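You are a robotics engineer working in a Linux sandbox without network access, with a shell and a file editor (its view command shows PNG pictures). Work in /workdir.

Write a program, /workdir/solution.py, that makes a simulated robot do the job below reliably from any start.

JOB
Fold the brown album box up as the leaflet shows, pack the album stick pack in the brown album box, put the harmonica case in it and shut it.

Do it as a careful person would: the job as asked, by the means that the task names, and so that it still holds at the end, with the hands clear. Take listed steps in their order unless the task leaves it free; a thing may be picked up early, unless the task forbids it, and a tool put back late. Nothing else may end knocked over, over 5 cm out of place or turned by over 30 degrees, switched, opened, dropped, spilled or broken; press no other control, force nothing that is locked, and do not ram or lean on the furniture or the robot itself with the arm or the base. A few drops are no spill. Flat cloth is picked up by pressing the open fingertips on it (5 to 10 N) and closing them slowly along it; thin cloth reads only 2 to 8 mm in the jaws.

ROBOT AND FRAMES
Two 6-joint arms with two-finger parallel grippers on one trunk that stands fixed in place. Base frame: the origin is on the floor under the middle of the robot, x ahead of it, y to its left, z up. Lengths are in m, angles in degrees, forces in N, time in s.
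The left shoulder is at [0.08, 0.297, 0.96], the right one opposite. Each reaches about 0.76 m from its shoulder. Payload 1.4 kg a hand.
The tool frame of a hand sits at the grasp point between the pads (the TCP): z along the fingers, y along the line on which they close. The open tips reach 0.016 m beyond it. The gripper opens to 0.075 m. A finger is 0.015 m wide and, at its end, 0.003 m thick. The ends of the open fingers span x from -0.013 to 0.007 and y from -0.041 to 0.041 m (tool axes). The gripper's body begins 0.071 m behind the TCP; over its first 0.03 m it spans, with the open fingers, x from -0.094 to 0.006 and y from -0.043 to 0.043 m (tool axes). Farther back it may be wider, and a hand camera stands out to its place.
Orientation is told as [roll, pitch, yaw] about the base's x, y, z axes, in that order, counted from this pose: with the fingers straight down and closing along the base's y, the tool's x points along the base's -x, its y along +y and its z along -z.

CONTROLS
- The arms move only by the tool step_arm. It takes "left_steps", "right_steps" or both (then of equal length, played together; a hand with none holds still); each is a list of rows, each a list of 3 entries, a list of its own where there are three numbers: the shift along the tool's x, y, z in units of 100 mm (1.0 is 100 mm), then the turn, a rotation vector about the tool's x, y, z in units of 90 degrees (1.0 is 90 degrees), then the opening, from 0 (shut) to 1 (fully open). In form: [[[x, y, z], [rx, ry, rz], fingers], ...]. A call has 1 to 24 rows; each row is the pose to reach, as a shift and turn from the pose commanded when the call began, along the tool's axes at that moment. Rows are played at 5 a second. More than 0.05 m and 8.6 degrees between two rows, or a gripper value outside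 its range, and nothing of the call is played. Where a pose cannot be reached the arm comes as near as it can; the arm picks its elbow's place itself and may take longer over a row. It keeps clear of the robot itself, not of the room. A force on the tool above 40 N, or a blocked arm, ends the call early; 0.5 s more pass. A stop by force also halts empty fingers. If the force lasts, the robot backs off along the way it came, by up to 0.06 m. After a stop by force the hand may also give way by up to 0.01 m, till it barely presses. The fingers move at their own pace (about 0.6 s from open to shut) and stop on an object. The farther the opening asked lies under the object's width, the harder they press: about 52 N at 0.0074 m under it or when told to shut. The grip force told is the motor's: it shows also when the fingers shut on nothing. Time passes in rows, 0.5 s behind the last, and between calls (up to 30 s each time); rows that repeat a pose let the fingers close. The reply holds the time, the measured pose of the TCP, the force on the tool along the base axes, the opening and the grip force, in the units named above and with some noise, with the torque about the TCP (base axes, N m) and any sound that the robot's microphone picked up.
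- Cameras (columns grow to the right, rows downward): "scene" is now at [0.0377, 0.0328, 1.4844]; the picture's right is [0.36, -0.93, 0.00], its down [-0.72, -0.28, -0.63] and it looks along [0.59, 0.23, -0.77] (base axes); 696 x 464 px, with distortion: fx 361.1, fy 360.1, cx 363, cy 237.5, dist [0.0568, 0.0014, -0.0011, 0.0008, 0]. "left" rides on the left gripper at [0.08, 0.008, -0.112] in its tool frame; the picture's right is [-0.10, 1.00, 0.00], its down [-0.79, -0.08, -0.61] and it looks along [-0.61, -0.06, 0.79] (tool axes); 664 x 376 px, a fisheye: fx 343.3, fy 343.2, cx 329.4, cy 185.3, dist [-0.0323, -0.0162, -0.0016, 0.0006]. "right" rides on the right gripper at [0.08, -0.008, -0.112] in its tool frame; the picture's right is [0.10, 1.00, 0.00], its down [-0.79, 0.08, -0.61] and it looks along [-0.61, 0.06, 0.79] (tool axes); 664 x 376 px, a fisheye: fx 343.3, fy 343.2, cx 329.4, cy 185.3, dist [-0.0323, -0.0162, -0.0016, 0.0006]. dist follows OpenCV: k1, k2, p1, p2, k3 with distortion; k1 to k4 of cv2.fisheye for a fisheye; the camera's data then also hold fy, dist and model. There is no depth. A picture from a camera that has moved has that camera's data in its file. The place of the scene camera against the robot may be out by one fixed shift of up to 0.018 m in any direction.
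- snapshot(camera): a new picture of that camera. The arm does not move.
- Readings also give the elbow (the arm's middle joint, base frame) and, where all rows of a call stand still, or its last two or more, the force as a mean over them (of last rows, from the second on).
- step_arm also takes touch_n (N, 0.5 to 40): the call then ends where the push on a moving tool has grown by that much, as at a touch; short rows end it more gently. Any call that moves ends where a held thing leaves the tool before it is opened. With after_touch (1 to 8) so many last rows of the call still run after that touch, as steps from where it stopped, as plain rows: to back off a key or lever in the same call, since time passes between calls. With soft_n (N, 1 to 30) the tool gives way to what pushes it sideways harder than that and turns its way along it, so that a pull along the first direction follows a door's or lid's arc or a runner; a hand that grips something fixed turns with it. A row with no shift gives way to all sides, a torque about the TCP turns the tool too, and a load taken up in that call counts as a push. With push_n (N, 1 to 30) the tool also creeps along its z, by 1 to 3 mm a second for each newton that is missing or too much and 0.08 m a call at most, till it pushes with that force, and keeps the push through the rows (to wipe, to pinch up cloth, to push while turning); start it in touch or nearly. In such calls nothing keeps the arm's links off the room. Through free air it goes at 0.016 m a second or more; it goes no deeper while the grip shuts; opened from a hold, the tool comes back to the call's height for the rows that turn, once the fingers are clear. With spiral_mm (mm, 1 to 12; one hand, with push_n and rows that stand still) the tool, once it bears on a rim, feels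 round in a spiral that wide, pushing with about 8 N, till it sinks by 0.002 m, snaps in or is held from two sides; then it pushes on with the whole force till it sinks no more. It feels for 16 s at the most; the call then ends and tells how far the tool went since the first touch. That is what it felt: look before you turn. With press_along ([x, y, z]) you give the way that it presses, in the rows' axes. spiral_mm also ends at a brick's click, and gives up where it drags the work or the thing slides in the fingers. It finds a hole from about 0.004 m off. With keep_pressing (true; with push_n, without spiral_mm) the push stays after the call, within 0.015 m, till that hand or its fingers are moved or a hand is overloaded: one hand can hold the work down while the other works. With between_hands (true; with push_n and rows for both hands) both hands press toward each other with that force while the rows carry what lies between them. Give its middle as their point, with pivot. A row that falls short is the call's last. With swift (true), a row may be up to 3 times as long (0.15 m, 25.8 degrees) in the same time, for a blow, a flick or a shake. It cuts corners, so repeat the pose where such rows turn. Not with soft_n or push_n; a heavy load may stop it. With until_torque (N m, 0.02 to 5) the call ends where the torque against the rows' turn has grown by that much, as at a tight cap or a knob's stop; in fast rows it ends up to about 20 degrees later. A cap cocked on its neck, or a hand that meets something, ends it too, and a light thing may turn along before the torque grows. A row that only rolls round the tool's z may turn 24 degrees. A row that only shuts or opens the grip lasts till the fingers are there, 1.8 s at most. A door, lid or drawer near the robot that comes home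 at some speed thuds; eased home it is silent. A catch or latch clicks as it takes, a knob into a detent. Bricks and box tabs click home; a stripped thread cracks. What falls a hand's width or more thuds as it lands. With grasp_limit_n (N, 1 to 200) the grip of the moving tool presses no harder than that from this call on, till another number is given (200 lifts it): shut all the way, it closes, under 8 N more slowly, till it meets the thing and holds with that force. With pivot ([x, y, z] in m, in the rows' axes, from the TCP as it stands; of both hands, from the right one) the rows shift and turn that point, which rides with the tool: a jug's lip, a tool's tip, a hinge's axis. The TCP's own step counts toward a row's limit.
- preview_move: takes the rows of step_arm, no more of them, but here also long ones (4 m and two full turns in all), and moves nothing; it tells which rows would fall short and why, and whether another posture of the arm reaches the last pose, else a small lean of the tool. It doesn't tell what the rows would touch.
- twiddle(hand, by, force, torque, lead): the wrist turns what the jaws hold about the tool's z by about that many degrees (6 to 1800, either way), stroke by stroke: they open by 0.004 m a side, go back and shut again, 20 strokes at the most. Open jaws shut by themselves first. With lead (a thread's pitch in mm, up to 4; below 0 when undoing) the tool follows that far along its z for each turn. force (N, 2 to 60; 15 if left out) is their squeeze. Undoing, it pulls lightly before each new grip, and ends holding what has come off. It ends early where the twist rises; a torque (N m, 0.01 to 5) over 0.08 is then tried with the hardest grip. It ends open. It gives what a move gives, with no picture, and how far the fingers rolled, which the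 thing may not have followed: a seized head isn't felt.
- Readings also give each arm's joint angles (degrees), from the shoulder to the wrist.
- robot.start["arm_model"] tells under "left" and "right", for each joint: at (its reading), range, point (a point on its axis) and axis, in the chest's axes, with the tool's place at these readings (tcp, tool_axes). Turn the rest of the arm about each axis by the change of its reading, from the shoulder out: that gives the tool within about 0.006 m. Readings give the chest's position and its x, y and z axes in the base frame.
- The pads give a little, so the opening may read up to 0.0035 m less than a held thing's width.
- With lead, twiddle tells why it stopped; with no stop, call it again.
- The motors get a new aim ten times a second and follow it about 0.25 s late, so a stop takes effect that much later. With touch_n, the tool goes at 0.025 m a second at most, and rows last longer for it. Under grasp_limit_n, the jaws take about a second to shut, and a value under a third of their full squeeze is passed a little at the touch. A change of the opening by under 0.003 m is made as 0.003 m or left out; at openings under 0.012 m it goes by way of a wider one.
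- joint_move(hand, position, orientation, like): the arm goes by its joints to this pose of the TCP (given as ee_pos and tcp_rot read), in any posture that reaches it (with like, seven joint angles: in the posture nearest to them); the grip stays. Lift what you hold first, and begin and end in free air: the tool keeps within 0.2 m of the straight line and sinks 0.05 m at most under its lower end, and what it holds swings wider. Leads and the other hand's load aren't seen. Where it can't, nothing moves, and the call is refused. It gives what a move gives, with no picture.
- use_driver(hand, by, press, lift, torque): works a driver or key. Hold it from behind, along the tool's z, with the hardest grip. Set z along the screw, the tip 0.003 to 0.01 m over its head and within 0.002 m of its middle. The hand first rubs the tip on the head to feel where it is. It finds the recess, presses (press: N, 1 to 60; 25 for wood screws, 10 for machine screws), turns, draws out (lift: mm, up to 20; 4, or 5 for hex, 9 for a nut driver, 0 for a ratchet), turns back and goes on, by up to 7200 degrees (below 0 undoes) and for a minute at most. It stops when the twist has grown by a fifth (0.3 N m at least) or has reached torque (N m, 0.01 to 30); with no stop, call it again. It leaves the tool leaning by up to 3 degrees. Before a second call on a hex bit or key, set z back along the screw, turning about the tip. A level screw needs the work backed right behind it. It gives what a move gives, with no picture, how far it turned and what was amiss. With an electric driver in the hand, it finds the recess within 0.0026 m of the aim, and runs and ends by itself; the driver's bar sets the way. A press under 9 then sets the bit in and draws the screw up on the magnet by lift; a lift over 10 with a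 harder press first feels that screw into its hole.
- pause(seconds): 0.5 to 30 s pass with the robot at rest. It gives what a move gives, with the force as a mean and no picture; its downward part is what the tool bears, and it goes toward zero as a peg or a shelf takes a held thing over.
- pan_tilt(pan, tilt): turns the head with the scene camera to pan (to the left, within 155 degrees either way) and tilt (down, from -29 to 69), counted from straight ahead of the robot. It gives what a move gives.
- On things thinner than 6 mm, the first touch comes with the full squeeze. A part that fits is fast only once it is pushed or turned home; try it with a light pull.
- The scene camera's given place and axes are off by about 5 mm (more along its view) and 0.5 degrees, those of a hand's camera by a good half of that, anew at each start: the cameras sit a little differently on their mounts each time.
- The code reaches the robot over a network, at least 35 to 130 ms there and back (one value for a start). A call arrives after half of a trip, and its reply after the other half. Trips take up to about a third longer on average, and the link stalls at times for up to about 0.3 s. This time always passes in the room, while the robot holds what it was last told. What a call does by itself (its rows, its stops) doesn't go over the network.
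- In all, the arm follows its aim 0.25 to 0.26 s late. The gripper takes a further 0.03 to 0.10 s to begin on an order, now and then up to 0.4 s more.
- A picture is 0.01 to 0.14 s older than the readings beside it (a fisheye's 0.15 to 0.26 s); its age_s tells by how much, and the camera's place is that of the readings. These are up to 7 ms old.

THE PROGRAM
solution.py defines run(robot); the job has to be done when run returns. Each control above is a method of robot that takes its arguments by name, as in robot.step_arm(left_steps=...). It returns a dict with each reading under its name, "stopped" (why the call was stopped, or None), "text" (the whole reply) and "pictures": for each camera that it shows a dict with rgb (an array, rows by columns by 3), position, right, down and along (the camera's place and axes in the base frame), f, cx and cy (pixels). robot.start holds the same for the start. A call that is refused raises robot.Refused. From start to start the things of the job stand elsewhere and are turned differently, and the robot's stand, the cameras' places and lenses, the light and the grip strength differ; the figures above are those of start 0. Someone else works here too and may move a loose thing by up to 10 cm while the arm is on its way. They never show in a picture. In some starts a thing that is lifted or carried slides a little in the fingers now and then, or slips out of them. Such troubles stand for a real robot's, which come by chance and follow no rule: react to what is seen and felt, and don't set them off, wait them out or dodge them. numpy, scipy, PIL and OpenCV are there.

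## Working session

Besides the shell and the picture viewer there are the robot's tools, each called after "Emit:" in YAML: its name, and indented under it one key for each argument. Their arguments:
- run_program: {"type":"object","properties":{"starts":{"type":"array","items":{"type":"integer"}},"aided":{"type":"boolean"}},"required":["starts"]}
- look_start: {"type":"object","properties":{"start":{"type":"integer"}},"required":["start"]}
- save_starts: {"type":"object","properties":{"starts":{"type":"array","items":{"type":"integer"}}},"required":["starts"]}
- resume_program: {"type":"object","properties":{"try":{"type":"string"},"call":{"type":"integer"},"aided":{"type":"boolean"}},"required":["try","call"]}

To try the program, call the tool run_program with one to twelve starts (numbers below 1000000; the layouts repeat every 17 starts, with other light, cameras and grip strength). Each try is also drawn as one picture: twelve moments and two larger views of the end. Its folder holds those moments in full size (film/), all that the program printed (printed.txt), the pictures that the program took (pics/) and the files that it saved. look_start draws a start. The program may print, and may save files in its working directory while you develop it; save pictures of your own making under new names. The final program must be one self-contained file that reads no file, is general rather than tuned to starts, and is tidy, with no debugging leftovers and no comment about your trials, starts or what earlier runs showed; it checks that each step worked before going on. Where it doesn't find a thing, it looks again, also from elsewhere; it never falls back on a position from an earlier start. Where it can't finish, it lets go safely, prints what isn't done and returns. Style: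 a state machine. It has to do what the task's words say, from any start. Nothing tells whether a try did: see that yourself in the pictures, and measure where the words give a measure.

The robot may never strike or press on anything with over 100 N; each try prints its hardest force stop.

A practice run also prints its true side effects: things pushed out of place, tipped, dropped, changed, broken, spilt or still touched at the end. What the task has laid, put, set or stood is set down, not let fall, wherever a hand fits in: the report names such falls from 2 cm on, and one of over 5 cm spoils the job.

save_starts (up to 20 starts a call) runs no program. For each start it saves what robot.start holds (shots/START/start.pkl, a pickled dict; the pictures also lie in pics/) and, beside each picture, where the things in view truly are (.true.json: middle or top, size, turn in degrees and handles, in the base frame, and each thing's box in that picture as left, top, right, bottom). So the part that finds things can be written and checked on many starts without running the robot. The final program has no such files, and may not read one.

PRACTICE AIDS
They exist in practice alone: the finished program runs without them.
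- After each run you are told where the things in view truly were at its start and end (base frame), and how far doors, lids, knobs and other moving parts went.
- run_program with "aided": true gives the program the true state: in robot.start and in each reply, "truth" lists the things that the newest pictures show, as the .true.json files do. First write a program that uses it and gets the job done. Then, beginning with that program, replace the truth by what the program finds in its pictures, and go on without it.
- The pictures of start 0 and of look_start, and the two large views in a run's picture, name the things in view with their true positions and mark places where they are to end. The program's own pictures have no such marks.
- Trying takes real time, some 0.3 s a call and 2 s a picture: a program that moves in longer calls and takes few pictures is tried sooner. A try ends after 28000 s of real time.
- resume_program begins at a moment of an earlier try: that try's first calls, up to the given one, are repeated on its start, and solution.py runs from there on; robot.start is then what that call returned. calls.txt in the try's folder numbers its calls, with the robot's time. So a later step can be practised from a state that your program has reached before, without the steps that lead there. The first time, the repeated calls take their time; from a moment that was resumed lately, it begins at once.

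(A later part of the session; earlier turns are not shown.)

```bash
cd /workdir/dev; cat > src/55_strokes.py <<'EOF'


class Pitcher(WallHolder):
    """Holds a side wall and pitches the box, so that its front comes off the table."""

    WAYS = (["side R"], [28], (1, -1), range(0, 25, 5))

    @property
    def outline(self):
        return [self.pose(0, WIDE, 55), self.pose(0, press=14), self.pose(Roller.PITCH)]


class Roller(Straddle):
    """Pushes the front wall up and rolls its inner wall over the ears and down into the box."""

    PITCH = 30
    WAYS = ((1, -1), range(-25, 26, 5))
    # The inner fingertip's place, the hand's tilt, the gap, the push inward and the push down.
    OVER = ((2, 83, -15, 0, 2, 0), (-11, 83, -15, 0, 3, 0), (-23, 79, -15, 0, 5.5, 2), (-33, 73, -15, 12, 5, 3.5),
            (-42, 65, -15, 50, 3.5, 5), (-45, 56, -15, 50, 3.5, 6))
    DOWN = ((-44, 48, -12, 46, 3.5, 7), (-39, 40, -8, 40, 3.5, 9), (-32, 31, -3, 33, 3, 10), (-30, 18, 0, 30, 3, 10),
            (-27, 6, 0, 27, 3, 8))

    def __init__(self, frames, flip, lean):
        super().__init__(frames, "front", 0, flip, lean)

    @property
    def outline(self):
        return [self.vantage(), self.tip((80, 100), -35), self.tip((-10, 165), -20), self.station(*self.OVER[2]),
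                self.station(*self.DOWN[-1])]

    def vantage(self):
        return self.pose((10, 120), 0, 0, WIDE)

    def tip(self, place, tilt, gap=0, **loads):
        return self.pose(place, -gap / 2 - 1.5, tilt, gap, **loads)

    def station(self, out, up, tilt, gap, inward, press):
        return self.tip((out, up), tilt, gap, inward=inward, press=press)

    @staticmethod
    def crease_at(pitch):
        return polar(2 * HALF_Y, pitch) - (2 * HALF_Y, 0)

    def behind(self, front, slope, along, pitch):
        """The place behind the inner wall when the front wall and itself have these slopes."""
        wall = polar(48.9, front) + polar(6.5, front + 0.25 * (slope - front))
        return self.crease_at(pitch) + wall + polar(along, slope) + polar(3, slope - 90)

    def raise_wall(self, arm, holder, hold):
        """Gets behind the front while the other hand pitches the box, and stands it up as the box comes level."""
        rig, taken = arm.rig, holder.here().at
        holder.glide(*[hold.pose(p, press=1) for p in np.linspace(0, self.PITCH, 6)], spin=25)
        start = self.crease_at(self.PITCH) + polar(107, self.PITCH - 2) - polar(30, 65)
        middle = self.behind(65, 70, 28, self.PITCH)
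        arm.glide(self.tip(start + (45, 50), -35), self.tip(start + (16, 0), -35))
        for pose in (self.tip((start + middle) / 2 + 5, -35, inward=0.2), self.tip(middle, -30, inward=0.4),
                     self.tip(self.behind(78, 86, 30, self.PITCH), -20, inward=0.7)):
            rig.follow({arm: pose}, 0.008, speed=0.04)
        pitches = np.linspace(self.PITCH, 0, 16)[1:]
        rig.move({arm: [self.tip(self.behind(78, 86, 30, p), -20, inward=1) for p in pitches],
                  holder: [hold.pose(p, press=1) for p in pitches]}, speed=0.2)
        holder.glide(hold.pose(0, press=14))
        self.origin = self.origin + (holder.here().at - taken) * (1, 1, 0)

    def roll(self, arm, stations):
        """Takes the inner wall through these stations, leaning harder wherever it holds back."""
        arm.lead = np.zeros(3)
        for out, up, tilt, gap, inward, press in stations:
            for extra in (0, 1, 2, 3):
                arm.glide(self.station(out, up, tilt, gap - 2 * extra * (gap > 20), inward + extra * (gap < 20),
                                       press + 3 * extra * (gap > 20)), speed=0.04)
                short = self.measure(arm, -arm.width * 500 - 1.5) - (out, up)
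                if short[int(gap > 20)] < 7:
                    break

    def lock(self, arm):
        """Pinches the two walls together and lets go little by little, so that the tabs find their slots."""
        for gaps in ((21, 18, 15, 12, 9, 6, 3, 6, 9, 12), (6, 3, 6, 9, 12)):
            for gap in gaps:
                arm.glide(self.pose((1.5, 4), max(gap, 9) / 2, 0, max(gap, 9), press=4, inward=3 * (gap > 9),
                                    squeeze=max(9 - gap, 0)), dwell=3)
        arm.glide(self.pose((-6, 7), 0, 0, 32), dwell=2)
        arm.glide(self.pose((-6, 75), 0, 0, 32))


class Clicker(Dragger):
    """Presses on the top of the front wall with both fingertips."""

    WAYS = ((90, 270), (0, 10, 20))

    def __init__(self, frames, heading, lean):
        super().__init__(frames, heading, lean)
        self.at = on_card(frames, 0, 3 - HALF_Y, WALL + 4)

    @property
    def outline(self):
        return [self.pose(50), self.pose(press=16)]


class Packer:
    """Holds an item by its long sides; the hand may lean along the item."""

    WAYS = ((0, 180), range(-20, 45, 5))

    def __init__(self, frames, item, turn, lean):
        self.item, self.lean, self.cost = item, lean, abs(lean) / 10
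        self.berth = Footing(on_card(frames, item.berth, 0, 0), bearing(frames[0][0][:, 1]) + turn)

    @property
    def outline(self):
        return [self.pose(self.berth, 70), self.pose(self.berth, THICK)]

    def pose(self, footing, up, spare=0, press=0, shut=False):
        """The fingertips are at the item when that stands `up` mm over this footing."""
        return Pose(footing.place + EZ * (up + 7) / 1000, facing(footing.turn, self.lean),
                    min(self.item.size[1] + spare / 1000, FULL_OPEN), push=-EZ * press, aim=0 if shut else None)


class Closer(Straddle):
    """Gets under the end of the lid, lifts it and brings it over."""

    AJAR = 155
    WAYS = ((1, -1), range(-25, 26, 5))

    def __init__(self, frames, flip, lean):
        super().__init__(frames, "back", 0, flip, lean)

    @property
    def outline(self):
        return [self.tip((245, 60), -50), self.tip((228, 3), -50)] + [self.on_lid(t) for t in (30, 60, 90, 135, 180)]

    def tip(self, place, tilt, gap=0, **loads):
        return self.pose(place, -gap / 2 - 3, tilt, gap, **loads)

    @staticmethod
    def lid_at(total, along):
        """A point of the lid's outer face when the back wall and the lid together are folded by `total`."""
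        return polar(48.9, min(90, 0.85 * total)) + polar(along, total) + polar(THICK / 2, total - 90)

    def on_lid(self, total, inward=0, press=0):
        along = np.interp(total, (0, 25, 60, 90, 120), (146, 143, 128, 90, 52))
        under, force = np.interp(total, (0, 25, 60), (5, 6, 0)), np.interp(total, (0, 30, 90, 120), (0.5, 1, 1.5, 3))
        return self.tip(self.lid_at(total, along) + polar(under, total - 90), np.interp(total, (30, 90), (-50, -33)),
                        np.interp(total, (105, 135), (0, 60)), inward=force * sin(total) + (total < 25) + inward,
                        press=press - force * cos(total))

    def sweep(self, arm):
        arm.glide(self.tip((245, 40), -50), self.tip((232, 12), -50))
        arm.glide(self.tip((228, 3), -50, press=2), self.tip((197, 3), -50, press=1, inward=1.5), speed=0.02)
        for part in ((10, 20, 30, 45, 60), (75, 90, 105, 120, 135)):
            arm.glide(*[self.on_lid(total) for total in part], speed=0.06)


class Tucker(Straddle):
    """Holds the box down while the lid comes over, and then tucks the flap in."""

    WAYS = Closer.WAYS

    def __init__(self, frames, flip, lean):
        super().__init__(frames, "front", 0, flip, lean)

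    @property
    def outline(self):
        return [self.pose((-3, 110), 0, -40, 0), self.hold(press=12), self.aside(), self.on_flap(Closer.AJAR, 45, 34)]

    def hold(self, up=0, press=0):
        return self.pose((-3, 50 + up), 0, -40, 0, press=press)

    def aside(self):
        return self.pose((70, 100), 0, -45, 0)

    def on_flap(self, total, flap, along, inward=0):
        out, up = Closer.lid_at(total, 153.1) + polar(along, total + flap) + polar(THICK / 2, total + flap - 90)
        return self.pose((-out - 2 * HALF_Y, up), -1.5, -45, 0, inward=inward)

    def tuck(self, arm, closer, lid, total):
        """Bends the flap in and goes down with it till its edge is behind the front wall."""
        rig = arm.rig
        arm.glide(self.on_flap(total, 30, 45), self.on_flap(total, 45, 34), speed=0.04)
        for flap, along, force in ((60, 32, 0.8), (80, 30, 2.3), (100, 28, 3.5)):
            rig.follow({arm: self.on_flap(total, flap, along, force), closer: lid.on_lid(lid.AJAR, force)})
        for lower, up in ((0, 86), (4, 76), (8, 66), (11, 58)):
            rig.follow({arm: self.pose((-23, up), -1.5, -45, 0, inward=4), closer: lid.on_lid(lid.AJAR + lower, 4)})
        arm.lead, closer.lead = np.zeros(3), np.zeros(3)
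        rig.move({arm: [self.pose((15, 65), 0, -45, 0)], closer: [lid.on_lid(168, press=2)]}, speed=0.05)
        arm.glide(self.pose((100, 130), 0, -45, 0))
EOF
grep -n "heard\|sound" ../runs/046_start13/calls.txt | head -3; head -c 600 ../runs/046_start13/calls.txt; python3 - <<'EOF'
import pickle
s=pickle.load(open('/workdir/shots/0/start.pkl','rb')); print(s.keys()); print({k:(v if k!='rgb' else v.shape) for k,v in s['pictures']['left'].items()}); print(s['text'][:300])
EOF
cat embed.py
```

```text
1 0.8 s joint_move
2 1.6 s joint_move
3 2.7 s joint_move
4 3.6 s joint_move
5 4.7 s pause
6 4.7 s snapshot
7 6.2 s joint_move
8 7.3 s pause
9 7.3 s snapshot
10 9.1 s joint_move
11 10.2 s pause
12 10.4 s snapshot
13 11.7 s joint_move
14 12.7 s pause
15 12.8 s snapshot
16 14.1 s joint_move
17 15.6 s step_arm
18 16.8 s step_arm
19 18.2 s step_arm
20 20.1 s step_arm
21 21.1 s joint_move
22 22.9 s step_arm
23 22.9 s snapshot
24 24.4 s step_arm
25 26.0 s step_arm
26 28.4 s step_arm
27 30.1 s step_arm
28 31.8 s step_arm
29 33.6 s step_arm
30 34.6 s step_arm
31 34.6 s snapshot
32 36.0 s step_arm
33 37dict_keys(['stopped', 'text', 'time', 'left_ee_pos', 'left_tcp_rot', 'left_contact_force', 'left_wrist_torque', 'left_gripper_width', 'left_grip_force', 'left_joint angles', 'left_elbow', 'right_ee_pos', 'right_tcp_rot', 'right_contact_force', 'right_wrist_torque', 'right_gripper_width', 'right_grip_force', 'right_joint angles', 'right_elbow', 'chest position', 'chest axes', 'head pan, tilt', 'pictures', 'arm_model'])
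{'position': array([0.2228, 0.2612, 1.0638]), 'right': array([ 0.102 ,  0.9947, -0.0106]), 'down': array([ 0.7811, -0.0735,  0.62  ]), 'along': array([ 0.616 , -0.0715, -0.7845]), 'f': 343.3, 'cx': 329.4, 'cy': 185.3, 'fy': 343.2, 'dist': array([-0.0323, -0.0162, -0.0016,  0.0006]), 'model': 'fisheye', 'age_s': 0.212, 'rgb': (376, 664, 3)}
time: 0.0
left_ee_pos: [0.3038, 0.2521, 0.9522]
left_tcp_rot: [-0.7, -0.5, -0.1]
left_contact_force: [0.2, 0.2, 0.0]
left_wrist_torque: [0.01, -0.02, 0.06]
left_gripper_width: 0.075
left_grip_force: 0.1
left_joint angles: [9.2, 4.1, 0.0, 106.6, 68.7, 89.4, 9.0]
left_elbow: [0.0979, 0.294, 1.2232]
ri
import sys,glob,base64
run=sorted(glob.glob('/workdir/runs/%s*'%sys.argv[1]))[-1]
open('/workdir/dev/st.py','w').write('BLOB = %r\n'%base64.b64encode(open(f'{run}/state_{sys.argv[2]}.pkl','rb').read()))
```

```bash
cd /workdir/dev; python3 - <<'EOF'
import re
p='src/60_plan.py'; s=open(p).read()
s=s.replace('''        self.hands, self.kind, self.ways = list(hands), kind, list(product(*choices))
        self.chart = None
''','''        self.kind, self.options, self.chart = kind, list(product(hands, product(*choices))), None
''')
s=s.replace('''        for way in self.ways:
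            stroke = self.kind(frames, *way)
            for hand in self.hands:
                room = site.room(hand, stroke.outline, boxes)
                rated[hand, way] = room - stroke.cost * np.clip(room / 20, 0, 0.7)
        return rated
''','''        for hand, way in self.options:
            stroke = self.kind(frames, *way)
            room = site.room(hand, stroke.outline, boxes)
            rated[hand, way] = room - stroke.cost * np.clip(room / 20, 0, 0.7)
        return rated
''')
s=s.replace('''        return max((rating.min(), *key) for key, rating in self.ratings(site, boxes).items())
''','''        return max(((rating.min(), *key) for key, rating in self.ratings(site, boxes).items()), key=lambda r: r[0])
''')
i=s.index('class Trouble')
open(p,'w').write(s[:i].rstrip()+'\n')
p='src/40_arm.py'; s=open(p).read()
s=s.replace('''        self.robot, self.reply = robot, robot.start
''','''        self.robot, self.reply, self.clicks = robot, robot.start, 0
''').replace('''        self.reply = {**self.reply, **getattr(self.robot, control)(**arguments)}
''','''        self.reply = {**self.reply, **getattr(self.robot, control)(**arguments)}
        self.clicks += "".join(re.findall("heard:.*", self.reply["text"])).count("click")
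''').replace("limit=(0.025, 0.025, 0.025)","limit=0.025").replace('''            arm.lead = np.clip(arm.lead + 0.7 * (short - unit(short) * min(0.001, np.linalg.norm(short))),
                               np.negative(limit), limit)
''','''            arm.lead = np.clip(arm.lead + 0.7 * unit(short) * max(np.linalg.norm(short) - 0.001, 0), -limit, limit)
''')
open(p,'w').write(s)
p='src/35_find.py'; s=open(p).read()
s=s.replace('''    def find(self, view, camera, table):''','''    def top(self):
        grid = [(x, y, 1) for x in np.linspace(-0.5, 0.5, 11) for y in np.linspace(-0.5, 0.5, 5)]
        return self.footing.world(grid * self.size)

    def find(self, view, camera, table):''')
open(p,'w').write(s)
p='src/55_strokes.py'; s=open(p).read()
s=s.replace('''class Closer(Straddle):''','''class Puller:
    """Draws an item nearer with the shut fingertips pressed on its top."""

    WAYS = [(lean, roll) for lean in range(0, 64, 7) for roll in (0, 90, -90) if roll or lean < 45]

    def __init__(self, hand, item, lean, roll):
        self.hand, self.item, self.lean, self.roll = hand, item, lean, roll

    def pose(self, place, up=0, press=0, pull=(0, 0, 0)):
        R = facing(bearing(place - ROOT[self.hand]), self.lean, self.roll)
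        return Pose((*place[:2], TABLE + self.item.size[2] + up / 1000), R, 0,
                    TIP - np.sign(R[2].round(2)) * (0.005, 0.003, 0), pull - EZ * press)

    def draw(self, arm, goal):
        start = self.item.footing.place
        arm.glide(self.pose(start, 35), self.pose(start, 10))
        arm.glide(self.pose(start, press=4), speed=0.02)
        arm.glide(*[self.pose(at, press=4, pull=unit(goal - start) * 1.5) for at in np.linspace(start, goal, 6)],
                  speed=0.05)
        arm.glide(self.pose(goal), self.pose(goal, 50))


class Closer(Straddle):''')
open(p,'w').write(s)
EOF
cat > src/65_bench.py <<'EOF'


# ---------------------------------------------------------------- the robot at its table

class Trouble(Exception):
    """A step cannot be finished."""


class Bench:
    """Looking, moving the hands through free air and sliding the box."""

    def __init__(self, robot):
        self.rig = Rig(robot)
        self.belief, self.arms = self.rig.belief, self.rig.arms
        self.site = self.planner = None
        self.loose = []         # the items that still lie on the table
        self.unsure = {}        # the range in which each crease may be that was worked since the last look
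        self.watcher = None     # the arm that took the last look, if nothing was touched since

    def obstacles(self, but=None):
        """Points on the tops of the things on the table."""
        return np.vstack([CARD.points(self.belief.frames(), slice(1, None, 9))]
                         + [item.top() for item in self.loose if item is not but])

    def leeway(self, p, R, width, but=None):
        """How far a hand at these poses is, in mm, from the things on the table."""
        middles, radii = hand_balls(p, R, width)
        apart = middles[..., None, :] - self.obstacles(but)
        apart[..., 2] = np.maximum(apart[..., 2], 0)
        return (np.minimum(np.linalg.norm(apart, axis=-1).min(-1), self.site.clearance(middles)) - radii).min(-1) * 1000

    def headroom(self, arm, p, R, width):
        """How far a hand at these poses is, in mm, from the table, the things on it and the other hand."""
        other = next(a for a in self.arms.values() if a is not arm)
        (middles, radii), (others, sizes) = hand_balls(p, R, width), hand_balls(*other.tool(), other.width)
        apart = (np.linalg.norm(middles[..., None, :] - others, axis=-1) - sizes).min(-1)
        return np.minimum(self.leeway(p, R, width),
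                          (np.minimum(apart, middles[..., 2] - TABLE) - 0.02 - radii).min(-1) * 1000)

    def travel(self, arm, pose):
        """Takes a hand to a pose by the lowest way that is clear."""
        def links(pose, up=0.0, back=0.0):
            home = unit((ROOT[arm.hand] - pose.tcp) * (1, 1, 0))
            q = self.belief.link_angles(arm.hand, pose.tcp + EZ * up + home * back, pose.R)[0]
            return np.clip(q, JOINT_LOW + (1, 1, 18, 1, 1, 1), JOINT_HIGH - 1)

        here, rated = arm.here(), []
        for up, back in ((0, 0), (0.03, 0), (0.07, 0.01), (0.12, 0.04), (0.17, 0.08)):
            path = [links(here), links(here, up, back), links(pose, up, back), links(pose)]
            path = path if up else path[::3]
            samples = np.vstack([np.linspace(a, b, 3 + joint_rows(arm.hand, a, b)) for a, b in zip(path, path[1:])])
            p, R = (np.array(part) for part in zip(*[self.belief.true_link(arm.hand, q) for q in samples]))
            room = self.headroom(arm, p, R, max(pose.width, arm.width)) if self.site else np.full(2, 99)
            rated.append((min(room.min() - min(room[0] - 4, room[-1] - 4, 30), 0), -up, path))
            if rated[-1][0] == 0:
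                break
        return arm.swing(max(rated, key=lambda r: r[:2])[2], pose.aim)

    def park(self, arm):
        heading = 56 * np.sign(ROOT[arm.hand][1])
        pose = Pose(ROOT[arm.hand] + (*polar(0.27, heading), 0.06), facing(heading, 15), FULL_OPEN)
        if np.linalg.norm(arm.here().at - pose.at) > 0.04:
            self.travel(arm, pose)

    def call_on(self, *hands):
        """Parks the hand that is not needed; gives the first of those that are."""
        for hand, arm in self.arms.items():
            if hand not in hands:
                self.park(arm)
        return self.arms[hands[0]]

    def touched(self, **unsure):
        """Notes that the card was handled, and between which angles these creases may now stand."""
        self.watcher = None
        self.belief.loosen(self.belief.part["box"], (4, 4, 2))
        for crease, angle in self.belief.angles().items():
            self.belief.loosen(self.belief.slot(crease), 1.5 if abs(angle) > 3 else 0.2)
        for crease, (low, likely, high) in unsure.items():
            self.belief.reset(self.belief.slot(crease), likely, 4)
            self.unsure[crease] = (low, high)

    def look(self, arm, pose):
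        """Measures the card with a hand's camera at this pose; where that fails, from higher up and with the head's."""
        if self.watcher is arm and np.linalg.norm(arm.here().tcp - pose.tcp) < 0.025 \
                and np.linalg.norm(rotvec(arm.here().R.T @ pose.R)) < 12:
            return
        self.belief.loosen(self.belief.part["box"], (1, 1, 0.3))
        for up, span, turn in ((0, 0.03, 4), (0.04, 0.06, 12), (0.08, 0.12, 32)):
            self.travel(arm, pose.but(at=pose.at + EZ * up))
            if locate(self.belief, self.rig.view(arm.hand), self.unsure, span, turn):
                self.watcher, self.unsure = arm, {}
                return
        self.call_on(arm.hand)
        self.park(arm)
        if not locate(self.belief, self.rig.view("scene"), self.unsure, 0.15, 60):
            raise Trouble("the box is not found as it should be")
        self.travel(arm, pose)
        self.unsure = {}

    def get_ready(self, arm, kind, way):
        """Looks at the card from where a stroke begins; gives that stroke."""
        self.look(arm, kind(self.belief.frames(), *way).outline[0])
        return kind(self.belief.frames(), *way)

    def slide_box(self, goal):
        angles, box = self.belief.angles(), self.belief.box
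        kind = WallHolder if min(angles["side L"], angles["side R"]) > 75 else Dragger
        for share in (1, 0.6, 0.3):
            end = box + (goal - box) * share
            rating, hand, way = Role(ROOT, kind, *kind.WAYS).best(self.site, np.linspace(box, end, 7))
            if rating > 3:
                break
        else:
            raise Trouble("the box is out of reach")
        arm = self.call_on(hand)
        self.get_ready(arm, kind, way).take(arm)
        heading = unit((end - self.belief.box) * (1, 1, 0))
        grips = [kind(CARD.frames(stop, self.belief.angles()), *way) for stop in np.linspace(self.belief.box, end, 7)]
        arm.glide(*[grip.moving(heading) for grip in grips[1:]], speed=0.06, spin=20)
        for _ in range(2):
            self.rig.follow({arm: grips[-1].moving(heading)})
        arm.lead = np.zeros(3)
        grips[-1].leave(arm)
        self.belief.reset(self.belief.part["box"], end, (5, 5, 3))
        self.touched()
        self.get_ready(arm, kind, way)

    def make_room(self, steps):
        """Slides the box, if need be, till the first of the steps can be done; gives each role's arm and way."""
        for tried in range(5):
            best = [role.best(self.site, [self.belief.box]) for role in steps[0]]
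            rating = min(b[0] for b in best)
            if rating < 7:
                goal, promised = self.planner.place(steps, self.belief.box, self.belief.angles(), self.loose)
            if rating >= 7 or rating > 2 and (tried > 1 or promised < rating + 4):
                self.call_on(*[hand for _, hand, _ in best])
                return [(self.arms[hand], way) for _, hand, way in best]
            if promised < 1:
                break
            self.slide_box(goal)
        raise Trouble("there is no place for the box where the hands can work on it")
EOF
cat > src/70_job.py <<'EOF'


# ---------------------------------------------------------------- the job

EARS = ("front ear L", "front ear R", "back ear L", "back ear R")


class Job(Bench):
    """The states of the job. Each does one piece of work, looks at what came of it and names the next state."""

    # What is left to do in each state, and how often it may be entered.
    STATES = {
        "survey": ("find the blank and the items", 4),
        "calibrate": ("measure the hands against the blank", 1),
        "sides": ("fold the sides up", 18),
        "ears": ("turn the ears in", 13),
        "front": ("roll the front wall over the ears", 4),
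        "click": ("press the front wall's tabs home", 5),
        "pack": ("pack the items", 12),
        "fetch": ("draw an item nearer", 8),
        "wings": ("fold the lid's wings and flap", 18),
        "lid": ("shut the lid", 4),
    }

    def __init__(self, robot):
        super().__init__(robot)
        self.goals = {}         # how far each crease is to be overbent next time
        self.steps = {}
        flips, leans = (1, -1), (0, 10, -10, 20, -20)
        for crease in ("side L", "side R"):
            self.steps[crease] = [Role(ROOT, Folder, [crease], (0, 25, -25), flips, leans)]
        for crease in EARS:
            self.steps[crease] = [Role(ROOT, EarTurner, [crease], flips, (0, 20, 40))]
        self.steps["front"] = [Role(["left"], Pitcher, *Pitcher.WAYS), Role(["right"], Roller, *Roller.WAYS)]
        self.steps["click"] = [Role(ROOT, Clicker, *Clicker.WAYS)]
        for crease, along in (("wing R", -15), ("wing L", 15), ("flap", 0)):
            self.steps[crease] = [Role(ROOT, Folder, [crease], [along], flips, leans)]
        self.steps["lid"] = [Role(["left"], Closer, *Closer.WAYS), Role(["right"], Tucker, *Tucker.WAYS)]

    def ahead(self, step):
        """The roles of this step and of those that follow it."""
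        return list(self.steps.values())[list(self.steps).index(step):][:7]

    def angle(self, crease):
        return self.belief.angles()[crease]

    # -- finding things

    def survey(self, attempt):
        for arm in self.arms.values():
            self.park(arm)
        self.rig.call("pan_tilt", pan=(20, 5, 35, 15)[attempt], tilt=(52, 48, 55, 42)[attempt])
        self.rig.call("pause", seconds=0.5)
        view, belief = self.rig.view("scene"), self.belief
        chart = Chart(WORKSPACE, 0.75, 0.005)
        blank = Chart((0, 0), 0.37, 0.005).fill(CARD.slabs(CARD.frames((0, 0, 0), {})), 0.02)
        footing, _ = chart.search(chart.warp(belief.camera(view)[0], view.card), blank, 180)
        belief.reset(belief.part["box"], [*footing.place[:2] * 1000, footing.turn], (30, 30, 5))
        x, cov, share = belief.fit_card(view, belief.x, (5, 3, 3))
        if share < 0.55:
            return "survey"
        belief.x, belief.cov = x, cov
        self.overview = view
        return "calibrate" if self.map_table() else "survey"

    def map_table(self):
        """Reads the table, the leaflet and the items from the head's picture."""
        camera, items = self.belief.camera(self.overview)[0], packing_list()
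        table, leaflet = find_table_and_leaflet(self.overview, camera, self.belief.frames())
        if table is None or not all(item.find(self.overview, camera, table) for item in items):
            return False
        self.site, self.loose = Site(table, leaflet), items
        return True

    def calibrate(self, attempt):
        for hand in ("right", "left"):
            arm, seen = self.call_on(hand), 0
            for place, lean, roll, bank in (((-10, 30, 150), 10, 0, 0), ((-30, -20, 110), 20, 70, 10),
                                            ((-20, 60, 120), 0, -70, -10), ((-10, -40, 90), 30, -20, 0)):
                at = on_card(self.belief.frames(), *place)
                away = (at - ROOT[hand]) * (1, 1, 0)
                at += unit(away) * (np.clip(np.linalg.norm(away), 0.3, 0.47) - np.linalg.norm(away))
                pose = Pose(at, rot(unit(away) * bank) @ facing(bearing(away), lean, roll), FULL_OPEN)
                if self.site.room(hand, [pose])[0] > 5:
                    self.travel(arm, pose)
                    view = self.rig.view(hand)
                    if not seen:
                        self.belief.fit_fingers(view)
                    seen += locate(self.belief, view, span=0.06, turn=8)
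            if not seen:
                raise Trouble(f"the {hand} hand's camera does not find the blank")
        self.belief.reset(self.belief.part["jitter"], 0, Belief.JITTER)
        self.map_table()
        self.planner, self.overview = Planner(self.site, self.belief.box), None
        return "sides"

    def sight(self, item, arm, pose):
        """Measures an item with a hand's camera; tells whether it lay where it was thought to."""
        before = item.footing
        self.travel(arm, pose)
        for name in (arm.hand, "scene"):
            view = self.rig.view(name)
            if item.find(view, self.belief.camera(view)[0], self.site.table):
                item.footing = Footing(item.footing.place, before.turn + wrap(item.footing.turn - before.turn, 180))
                return name != "scene" and np.linalg.norm(item.footing.place - before.place) < 0.02 \
                    and abs(item.footing.turn - before.turn) < 12
            self.park(arm)
        for pan, tilt in ((-10, 45), (40, 55), (10, 62)):
            self.rig.call("pan_tilt", pan=pan, tilt=tilt)
            self.rig.call("pause", seconds=0.5)
            view = self.rig.view("scene")
            if item.find(view, self.belief.camera(view)[0], self.site.table):
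                return False
        raise Trouble(f"the {item.name} is not to be seen")

    # -- folding

    def fold(self, crease, overbend):
        """Gives a short panel the one stroke that suits how far up it stands."""
        (arm, way), = self.make_room(self.ahead(crease))
        stroke, angle = self.get_ready(arm, Folder, way), self.angle(crease)
        if stroke.edge_height(angle) < 9:
            stroke.lift(arm, angle)
            self.touched(**{crease: (0, angle + 10, 45)})
        elif angle < 38:
            stroke.scoop(arm, angle)
            self.touched(**{crease: (0, 54, 75)})
        else:
            goal = stroke.iron(arm, angle, self.goals.get(crease, overbend))
            self.touched(**{crease: (angle - 5, 85, 110)})
        self.get_ready(arm, Folder, way)
        if angle >= 38:
            self.goals[crease] = min(goal + np.clip(1.6 * (88 - self.angle(crease)), 4, 20), 172)

    def sides(self, attempt):
        for crease in ("side L", "side R"):
            if self.angle(crease) < 83:
                self.fold(crease, 143)
                return "sides"
        return "ears"

    def ears(self, attempt):
        for crease in EARS:
            least, overbend = (79, 148) if crease.startswith("front") else (83, 158)
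            if self.angle(crease) < least and self.goals.get(crease, 0) < 180:
                (arm, way), = self.make_room(self.ahead(crease))
                self.look(arm, EarTurner(self.belief.frames(), *way).vantage(self.angle(crease)))
                goal = min(self.goals.get(crease, overbend), 166)
                EarTurner(self.belief.frames(), *way).swing(arm, self.angle(crease), goal)
                self.touched(**{crease: (0, 85, 110)})
                self.look(arm, EarTurner(self.belief.frames(), *way).vantage(85))
                self.goals[crease] = self.goals.get(crease, overbend) + 9 * (self.angle(crease) > 65)
                return "ears"
        return "front"

    def front(self, attempt):
        (holder, grip), (arm, way) = self.make_room(self.ahead("front"))
        self.park(holder)
        roller = self.get_ready(arm, Roller, way)
        self.travel(arm, roller.pose((170, 170), 0, -30, 0))
        hold, roller = self.get_ready(holder, Pitcher, grip), Roller(self.belief.frames(), *way)
        hold.take(holder)
        roller.raise_wall(arm, holder, hold)
        roller.roll(arm, Roller.OVER + Roller.DOWN)
        roller.lock(arm)
        self.travel(arm, roller.pose((120, 150), 0, -30, WIDE))
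        hold.origin = holder.here().at - (hold.pose(0).at - hold.origin)
        hold.leave(holder)
        for crease, angle in (("top", 78), ("inner", 102), ("side L", 89), ("side R", 90), *((e, 90) for e in EARS[:2])):
            self.belief.reset(self.belief.slot(crease), angle, 2)
        self.touched(front=(40, 90, 92), back=(0, 8, 20))
        self.park(holder)
        self.get_ready(arm, Roller, way)
        if self.angle("front") < 82:
            raise Trouble("the front wall has sprung back")
        return "click"

    def click(self, attempt):
        if self.rig.clicks >= 2:
            self.belief.reset([self.belief.slot("top"), self.belief.slot("inner")], (86, 94), 1)
            return "pack"
        (arm, way), = self.make_room(self.ahead("click"))
        clicker = self.get_ready(arm, Clicker, way)
        arm.glide(clicker.pose(10))
        for press in (4, 10, 16, 20):
            arm.glide(clicker.pose(press=press), speed=0.02, dwell=2)
            if self.rig.clicks >= 2:
                break
        clicker.leave(arm)
        self.touched()
        self.get_ready(arm, Clicker, way)
        return "click"

    # -- packing

    def grasps(self, item, hand, lean):
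        """The room that a hand with this lean has at an item, and the footing from which it has the most."""
        packer, rated = Packer(self.belief.frames(), item, 0, lean), []
        for turn in (0, 180):
            footing = Footing(item.footing.place, item.footing.turn + turn)
            low = packer.pose(footing, 0, 16)
            rated.append((min(self.site.room(hand, [low, packer.pose(footing, 60, 16)])[0],
                              self.leeway(low.tcp, low.R, low.width, item) + 4), footing))
        return max(rated, key=lambda r: r[0])

    def pack(self, attempt):
        if not self.loose:
            return "wings"
        item = self.loose[0]
        role = Role(ROOT, Packer, [item], *Packer.WAYS)
        role.options = [(hand, way) for hand, way in role.options if self.grasps(item, hand, way[2])[0] > 6]
        if not role.options or self.planner.chart(role).max() < 6:
            return "fetch"
        (arm, way), = self.make_room([[role]] + self.ahead("wing R"))
        packer = self.get_ready(arm, Packer, way)
        item.footing = self.grasps(item, arm.hand, packer.lean)[1]
        if not self.sight(item, arm, packer.pose(item.footing, 60, WIDE)):
            return "pack"
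        self.watcher = None
        if packer.take(arm) and packer.carry(arm, self.obstacles(item)):
            item.footing = packer.berth
        packer.release(arm)
        self.sight(item, arm, packer.pose(item.footing, 90, WIDE))
        corners = abs((item.corners() - on_card(self.belief.frames(), 0, 0, 0)) @ self.belief.frames()[0][0]) * 1000
        if (corners.max(0)[:2] < (86, 68)).all():
            self.loose.remove(item)
        self.touched()
        return "pack"

    def fetch(self, attempt):
        item = self.loose[0]
        rated = []
        for hand, (lean, roll) in product(ROOT, Puller.WAYS):
            puller, start = Puller(hand, item, lean, roll), item.footing.place
            low = puller.pose(start, press=4)
            room = min(self.site.room(hand, [low, puller.pose(start, 35)])[0], self.leeway(low.tcp, low.R, 0, item))
            if room > 2:
                goal, worth = self.clear_spot(puller)
                rated.append((worth + 6 * min(room, 10) - lean / 4, puller, goal))
        if not rated:
            raise Trouble(f"the {item.name} is out of reach")
        _, puller, goal = max(rated, key=lambda r: r[0])
        arm, start = self.call_on(puller.hand), item.footing.place
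        outlook = ROOT[arm.hand] + unit((start - ROOT[arm.hand]) * (1, 1, 0)) * min(
            np.linalg.norm((start - ROOT[arm.hand])[:2]) - 0.04, 0.56)
        pose = Pose((*outlook[:2], TABLE + 0.11), facing(bearing(start - ROOT[arm.hand]), 25), FULL_OPEN)
        if self.sight(item, arm, pose):
            self.travel(arm, puller.pose(item.footing.place, 35))
            puller.draw(arm, goal)
            item.footing = Footing(goal, item.footing.turn)
            self.sight(item, arm, Pose(goal + EZ * 0.11, facing(bearing(goal - ROOT[arm.hand]), 10), FULL_OPEN))
        return "pack"

    def clear_spot(self, puller):
        """The best place to which an item can be drawn, and its worth."""
        item, root, things = puller.item, ROOT[puller.hand], self.obstacles(puller.item)[:, :2]
        start, rim = item.footing.place, item.top()[::2] - item.footing.place
        goals = start + [(*polar(r, a), 0) for r in np.arange(0.04, 0.3, 0.025) for a in range(0, 360, 15)]
        reach, apart = np.linalg.norm((goals - root)[:, :2], axis=1), cKDTree(things)
        clear = apart.query((np.linspace(start, goals, 9)[:, :, None] + rim)[..., :2])[0].min(-1)
        clear = np.minimum(clear, self.site.clearance(np.linspace(start, goals, 9)) - 0.06)
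        worth = 1000 * (np.minimum(clear[-1], 0.045) * 3 + np.minimum(self.site.inside_edge(goals), 0.1) * 2
                        - np.maximum(abs(reach - 0.41) - 0.05, 0) - np.linalg.norm(goals - start, axis=1) / 10)
        worth -= 1000 * ((clear.min(0) < np.minimum(clear[0] - 0.003, 0.015)) | (self.site.inside_edge(goals) < 0.05))
        for i in np.argsort(-worth)[:40]:
            if self.site.room(puller.hand, [puller.pose(goals[i], up) for up in (0, 50)])[0] > 4:
                return goals[i], worth[i]
        return start, -1000

    # -- shutting

    def wings(self, attempt):
        for crease, least in (("wing R", 38), ("wing L", 38), ("flap", 38), ("wing L", 87), ("wing R", 87)):
            if self.angle(crease) < least:
                self.fold(crease, 164)
                return "wings"
        return "lid"

    def lid(self, attempt):
        (closer, reach), (arm, way) = self.make_room(self.ahead("lid"))
        self.park(closer)
        self.look(arm, Tucker(self.belief.frames(), *way).pose((10, 120), 0, 0, WIDE))
        self.travel(arm, Tucker(self.belief.frames(), *way).aside())
        self.look(closer, Closer(self.belief.frames(), *reach).pose((200, 120), 0, -15, WIDE))
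        lid, tucker = Closer(self.belief.frames(), *reach), Tucker(self.belief.frames(), *way)
        self.travel(closer, lid.outline[0])
        arm.glide(tucker.hold(40), tucker.hold(10))
        arm.glide(tucker.hold(press=12), speed=0.02)
        lid.sweep(closer)
        arm.glide(tucker.pose((15, 66), 0, -40, 0), tucker.aside())
        for total in (143, 150, lid.AJAR, lid.AJAR):
            self.rig.follow({closer: lid.on_lid(total)})
        tucker.tuck(arm, closer, lid, lid.AJAR)
        closer.glide(lid.on_lid(174, press=3), lid.on_lid(180, press=5), speed=0.04)
        closer.glide(lid.tip((-48, 58), -33, 72), lid.tip((-48, 130), -33, 72), speed=0.04)
        self.belief.reset([self.belief.slot(c) for c in ("back", "wing L", "wing R")], (90, 90, 90), 2)
        self.touched(lid=(0, 89, 92), flap=(20, 88, 100))
        self.park(closer)
        self.look(arm, Tucker(self.belief.frames(), *way).pose((10, 140), 0, 0, WIDE))
        self.park(arm)
        if self.angle("back") + self.angle("lid") < 174 or self.angle("flap") < 75:
            raise Trouble("the lid is not shut")
        return "done"

    def let_go(self):
        """Opens both hands where they are, and takes them up and away."""
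        for arm in self.arms.values():
            here, arm.lead = arm.here(), np.zeros(3)
            loose = here.but(width=min(here.width + 0.02, FULL_OPEN))
            arm.glide(loose, dwell=3, grasp_limit_n=200)
            arm.glide(loose.but(at=here.at + EZ * max(0, TABLE + 0.1 - here.at[2])))
        for arm in self.arms.values():
            self.park(arm)

    def work(self, state="survey"):
        entered = dict.fromkeys(self.STATES, 0)
        try:
            while state != "done":
                if entered[state] == self.STATES[state][1]:
                    raise Trouble("it did not come right in several tries")
                entered[state] += 1
                state = getattr(self, state)(entered[state] - 1)
            print("The box is folded, packed and shut.")
        except (Trouble, self.rig.robot.Refused) as trouble:
            left = [task for task, _ in list(self.STATES.values())[list(self.STATES).index(state):]]
            print(f"Stopped, as {trouble}. Not done: {'; '.join(left)}.")
            self.let_go()


def run(robot):
    Job(robot).work()
EOF
python3 - <<'EOF'
p='/workdir/dev/src/55_strokes.py'; s=open(p).read()
s=s.replace('''        return [self.pose(self.berth, 70), self.pose(self.berth, THICK)]
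''','''        return [self.pose(self.berth, 70, WIDE), self.pose(self.berth, THICK)]
''').replace('''push=-EZ * press, aim=0 if shut else None)
''','''push=-EZ * press, aim=0 if shut else None)

    def holds(self, arm):
        return abs(arm.width - self.item.size[1]) < 0.006

    def take(self, arm):
        footing = self.item.footing
        arm.glide(self.pose(footing, 35, 20), self.pose(footing, 0, 20), speed=0.05)
        arm.glide(self.pose(footing, 0, 3), dwell=1)
        arm.glide(self.pose(footing, 0, shut=True), dwell=8, grasp_limit_n=25)
        return self.holds(arm)

    def carry(self, arm, obstacles):
        """Takes the item to its berth, no higher than need be; tells whether it got there."""
        ends = (self.item.footing, self.berth)
        places = np.linspace(ends[0].place, ends[1].place, 16)
        turns = np.linspace(*[wrap(end.turn - bearing(end.place - ROOT[arm.hand])) for end in ends], 16)
        near = np.linalg.norm((places[:, None] - obstacles)[..., :2], axis=-1) < 0.085
        ups = ndimage.maximum_filter1d(np.where(near, obstacles[:, 2] - TABLE, 0).max(1) * 1000 + 13, 3)
        way = [self.pose(Footing(place, turn + bearing(place - ROOT[arm.hand])), up, shut=True)
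               for place, turn, up in zip(places, turns, ups)]
        for part in (way[:1], way[1:8], way[8:], [self.pose(self.berth, 14, shut=True)]):
            arm.glide(*part, speed=0.1)
            if not self.holds(arm):
                return False
        arm.glide(self.pose(self.berth, THICK, press=3, shut=True), speed=0.02)
        return True

    def release(self, arm):
        here = arm.here().but(width=min(self.item.size[1] + 0.014, FULL_OPEN))
        arm.glide(here, dwell=3, grasp_limit_n=200)
        arm.glide(here.but(at=(*here.at[:2], TABLE + 0.08)))
''')
open(p,'w').write(s)
p='/workdir/dev/src/10_geom.py'; s=open(p).read()
s=s.replace("from scipy.optimize import least_squares\n","from scipy.optimize import least_squares\nfrom scipy.spatial import cKDTree\n")
open(p,'w').write(s)
EOF
cat > dbg.py <<'EOF'

# ---- development helpers
import json, pickle, os, time, sys, io, base64, zlib, traceback
np.set_printoptions(precision=1, suppress=True, linewidth=220)
LOG = open('log.txt', 'w') if os.path.exists('solution.py') and not os.path.exists('dev') else None
OPT = dict(stop=None, mirror=False, save=True)
CKS = {}
def P(*a): print(*a, file=LOG, flush=True)
TN = {'left side':'side L','right side':'side R','left front ear':'front ear L','right front ear':'front ear R','left back ear':'back ear L','right back ear':'back ear R','front wall':'front','wall top':'top','inner wall':'inner','back wall':'back','lid':'lid','lid flap':'flap','left lid wing':'wing L','right lid wing':'wing R'}
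def things(tr):
    if not tr: return {}
    tr = tr['things'] if isinstance(tr, dict) else tr
    return {t['name'].replace('brown album box', '').strip() or 'box': t for t in tr}
def short(n): return ''.join(w[0] for w in n.split()) if ' ' in n else n
PIV = {'lid flap': (0, 283.7), 'wall top': (0, -130.6), 'front wall': (0, -81.7), 'back wall': (0, 81.7), 'lid': (0, 130.6), 'left side': (-96.6, 0), 'right side': (96.6, 0)}
def truepose(T):
    ks = [k for k in PIV if k in T and abs(T[k]['pivot'][2] - 0.7415) < 0.0016]
    A = np.array([(0, 0)] + [PIV[k] for k in ks]) @ [1, 1j]; Bq = np.array([T['box']['centre'][:2]] + [T[k]['pivot'][:2] for k in ks]) @ [1e3, 1e3j]
    z = ((Bq - Bq.mean()) * np.conj(A - A.mean())).sum() + 6000 * np.exp(1j * T['box']['yaw'] * RAD); z /= abs(z); c = Bq.mean() - z * A.mean()
    return np.array([c.real, c.imag, np.angle(z) / RAD])
def tangles(T): return {TN[k]: t['now'] for k, t in T.items() if 'now' in t}
def bstate(b): return ' '.join('%s=%.0f' % (short(k), a) for k, a in b.angles().items() if abs(a) > 0.7) + ' box%s' % b.box
def overlay(b, view, sc=1, x=None):
    im = cv2.resize(view.picture['rgb'][:, :, ::-1], None, fx=sc, fy=sc, interpolation=cv2.INTER_CUBIC); cam = b.camera(view, x)[0]
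    m = cv2.resize(view.blind.astype(np.uint8), None, fx=sc, fy=sc); cv2.drawContours(im, cv2.findContours(m, cv2.RETR_LIST, cv2.CHAIN_APPROX_NONE)[0], -1, (255, 0, 0), 1)
    for f, col in ((CARD.contours, (0, 0, 255)), (CARD.rims, (0, 255, 0))):
        for p in f(b.frames(x), cam)[1]: cv2.circle(im, tuple(np.round(((p+.5)*sc-.5)*16).astype(int)), 10, col, -1, cv2.LINE_AA, 4)
    return im if view.name == 'scene' else cv2.rotate(im, cv2.ROTATE_180)
D = dict(n=0, T={}, shown={}, bad=0, rig=None, box=None, share=0)
def caller():
    f = sys._getframe(2); names = []; me = arm = None
    while f:
        n = f.f_code.co_name
        if n not in ('call', 'play', 'move', 'glide', 'follow', '_counted', 'view', '<listcomp>', 'work', 'run', 'wrapped') and not (n == 'swing' and isinstance(f.f_locals.get('self'), Arm)):
            if not names: me, arm = f.f_locals.get('self'), f.f_locals.get('arm')
            names.append(n)
        f = f.f_back
    return names[0] if names else '', me, arm
_call = Rig.call
def _counted(self, control, **k):
    D['rig'] = self; D['n'] += 1; r = _call(self, control, **k); T = things(r.get('truth')); D['T'].update(T); D['fresh'] = T
    D['pending'] = (D['n'], control, caller(), [h for h in ROOT if h + '_steps' in k], r)
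    if control != 'step_arm': flush(self)
    return r
def flush(self):
    if not D.get('pending'): return
    n, control, (name, me, arm), hands, r = D.pop('pending'); s = ''; T = D['fresh']
    for h in hands:
        a = self.arms[h]; w = a.width; s += ' ' + h[0].upper()
        if isinstance(me, Straddle) and (a is arm): s += ' B(%.0f,%.0f) A(%.0f,%.0f) th%.0f' % (*me.measure(a, -w * 500), *me.measure(a, w * 500), rotvec(a.tool()[1] @ me.upright.T) @ me.axis)
        elif name not in ('travel',): F = self.belief.frames(); s += ' (%.0f,%.0f,%.0f)' % tuple((a.here().at - F[1][0]) @ F[0][0] * 1e3)
        s += ' w%.0f' % (w * 1e3) + (' g%.0f' % r[h + '_grip_force'] if r[h + '_grip_force'] > 2 else '')
    for k, v in sorted(tangles(T).items()):
        if abs(v - D['shown'].get(k, 0)) > 1.4: s += ' %s=%.0f' % (short(k), v); D['shown'][k] = v
    if 'box' in T:
        c = np.array([*np.array(T['box']['centre']) * 1e3, T['box']['yaw'], T['box']['tilt']])
        if D['box'] is None or abs(c - D['box']).max() > 1.9: s += ' box(%.0f,%.0f,%.0f' % (c[0], c[1], c[3]) + (',t%.0f)' % c[4] if c[4] > 1 else ')'); D['box'] = c
    if r['stopped']: s += ' STOP ' + ('left-tool' if 'held thing' in r['stopped'] else r['stopped'][:80])
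    for l in r['text'].split('\n'):
        if 'out of reach' in l or 'heard' in l: s += ' !' + l.replace('out of reach, approached as far as the arm can', 'OOR')[:110]; D['bad'] += 'reach' in l
    if s or control not in ('snapshot', 'pause'): P('%d %s%s' % (n, name if control == 'step_arm' else control, s))
    if D['bad'] > 12: raise SystemExit
Rig.call = _counted
_play = Rig.play
def _flushed(self, plans, **o):
    try: return _play(self, plans, **o)
    finally: flush(self)
_counted0 = _counted
def _counted(self, control, **k):
    if D.get('pending'): flush(self)
    return _counted0(self, control, **k)
_flushed.__code__ = _flushed.__code__.replace(co_name='play'); Rig.play = _flushed; Rig.call = _counted
_fit = Belief.fit_card
def _fit_card(self, *a):
    r = _fit(self, *a); D['share'] = r[2]; return r
Belief.fit_card = _fit_card
def dump_view(view, name, **k):
    if OPT['save']: pickle.dump(dict(name=view.name, pic={**view.picture, 'rgb': cv2.imencode('.png', view.picture['rgb'])[1]}, arms=view.arms, T=dict(D['T']), fresh=list(D['fresh']), **k), open('%s%04d.pkl' % (name, D['n']), 'wb'))
_locate = locate
def locate(belief, view, unsure=None, span=0.03, turn=4):
    dump_view(view, 'v', x=belief.x.copy(), cov=belief.cov.copy(), mount=belief.mount, unsure=dict(unsure or {}), span=span, turn=turn); t0 = time.process_time()
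    ok = _locate(belief, view, unsure, span, turn); T = D['T']; s = ''; A = belief.angles()
    if 'box' in T: s = 'dbox%s' % (belief.box - truepose(T)); s += ''.join(' %s=%.0f/%.0f' % (short(k), A[k], v) for k, v in tangles(T).items() if abs(A[k] - v) > 2 or k in (unsure or {}))
    else: s = bstate(belief)
    P('%d LOOK %s %s %.2f %s' % (D['n'], view.name[0], 'ok' if ok else 'FAIL', D['share'], s))
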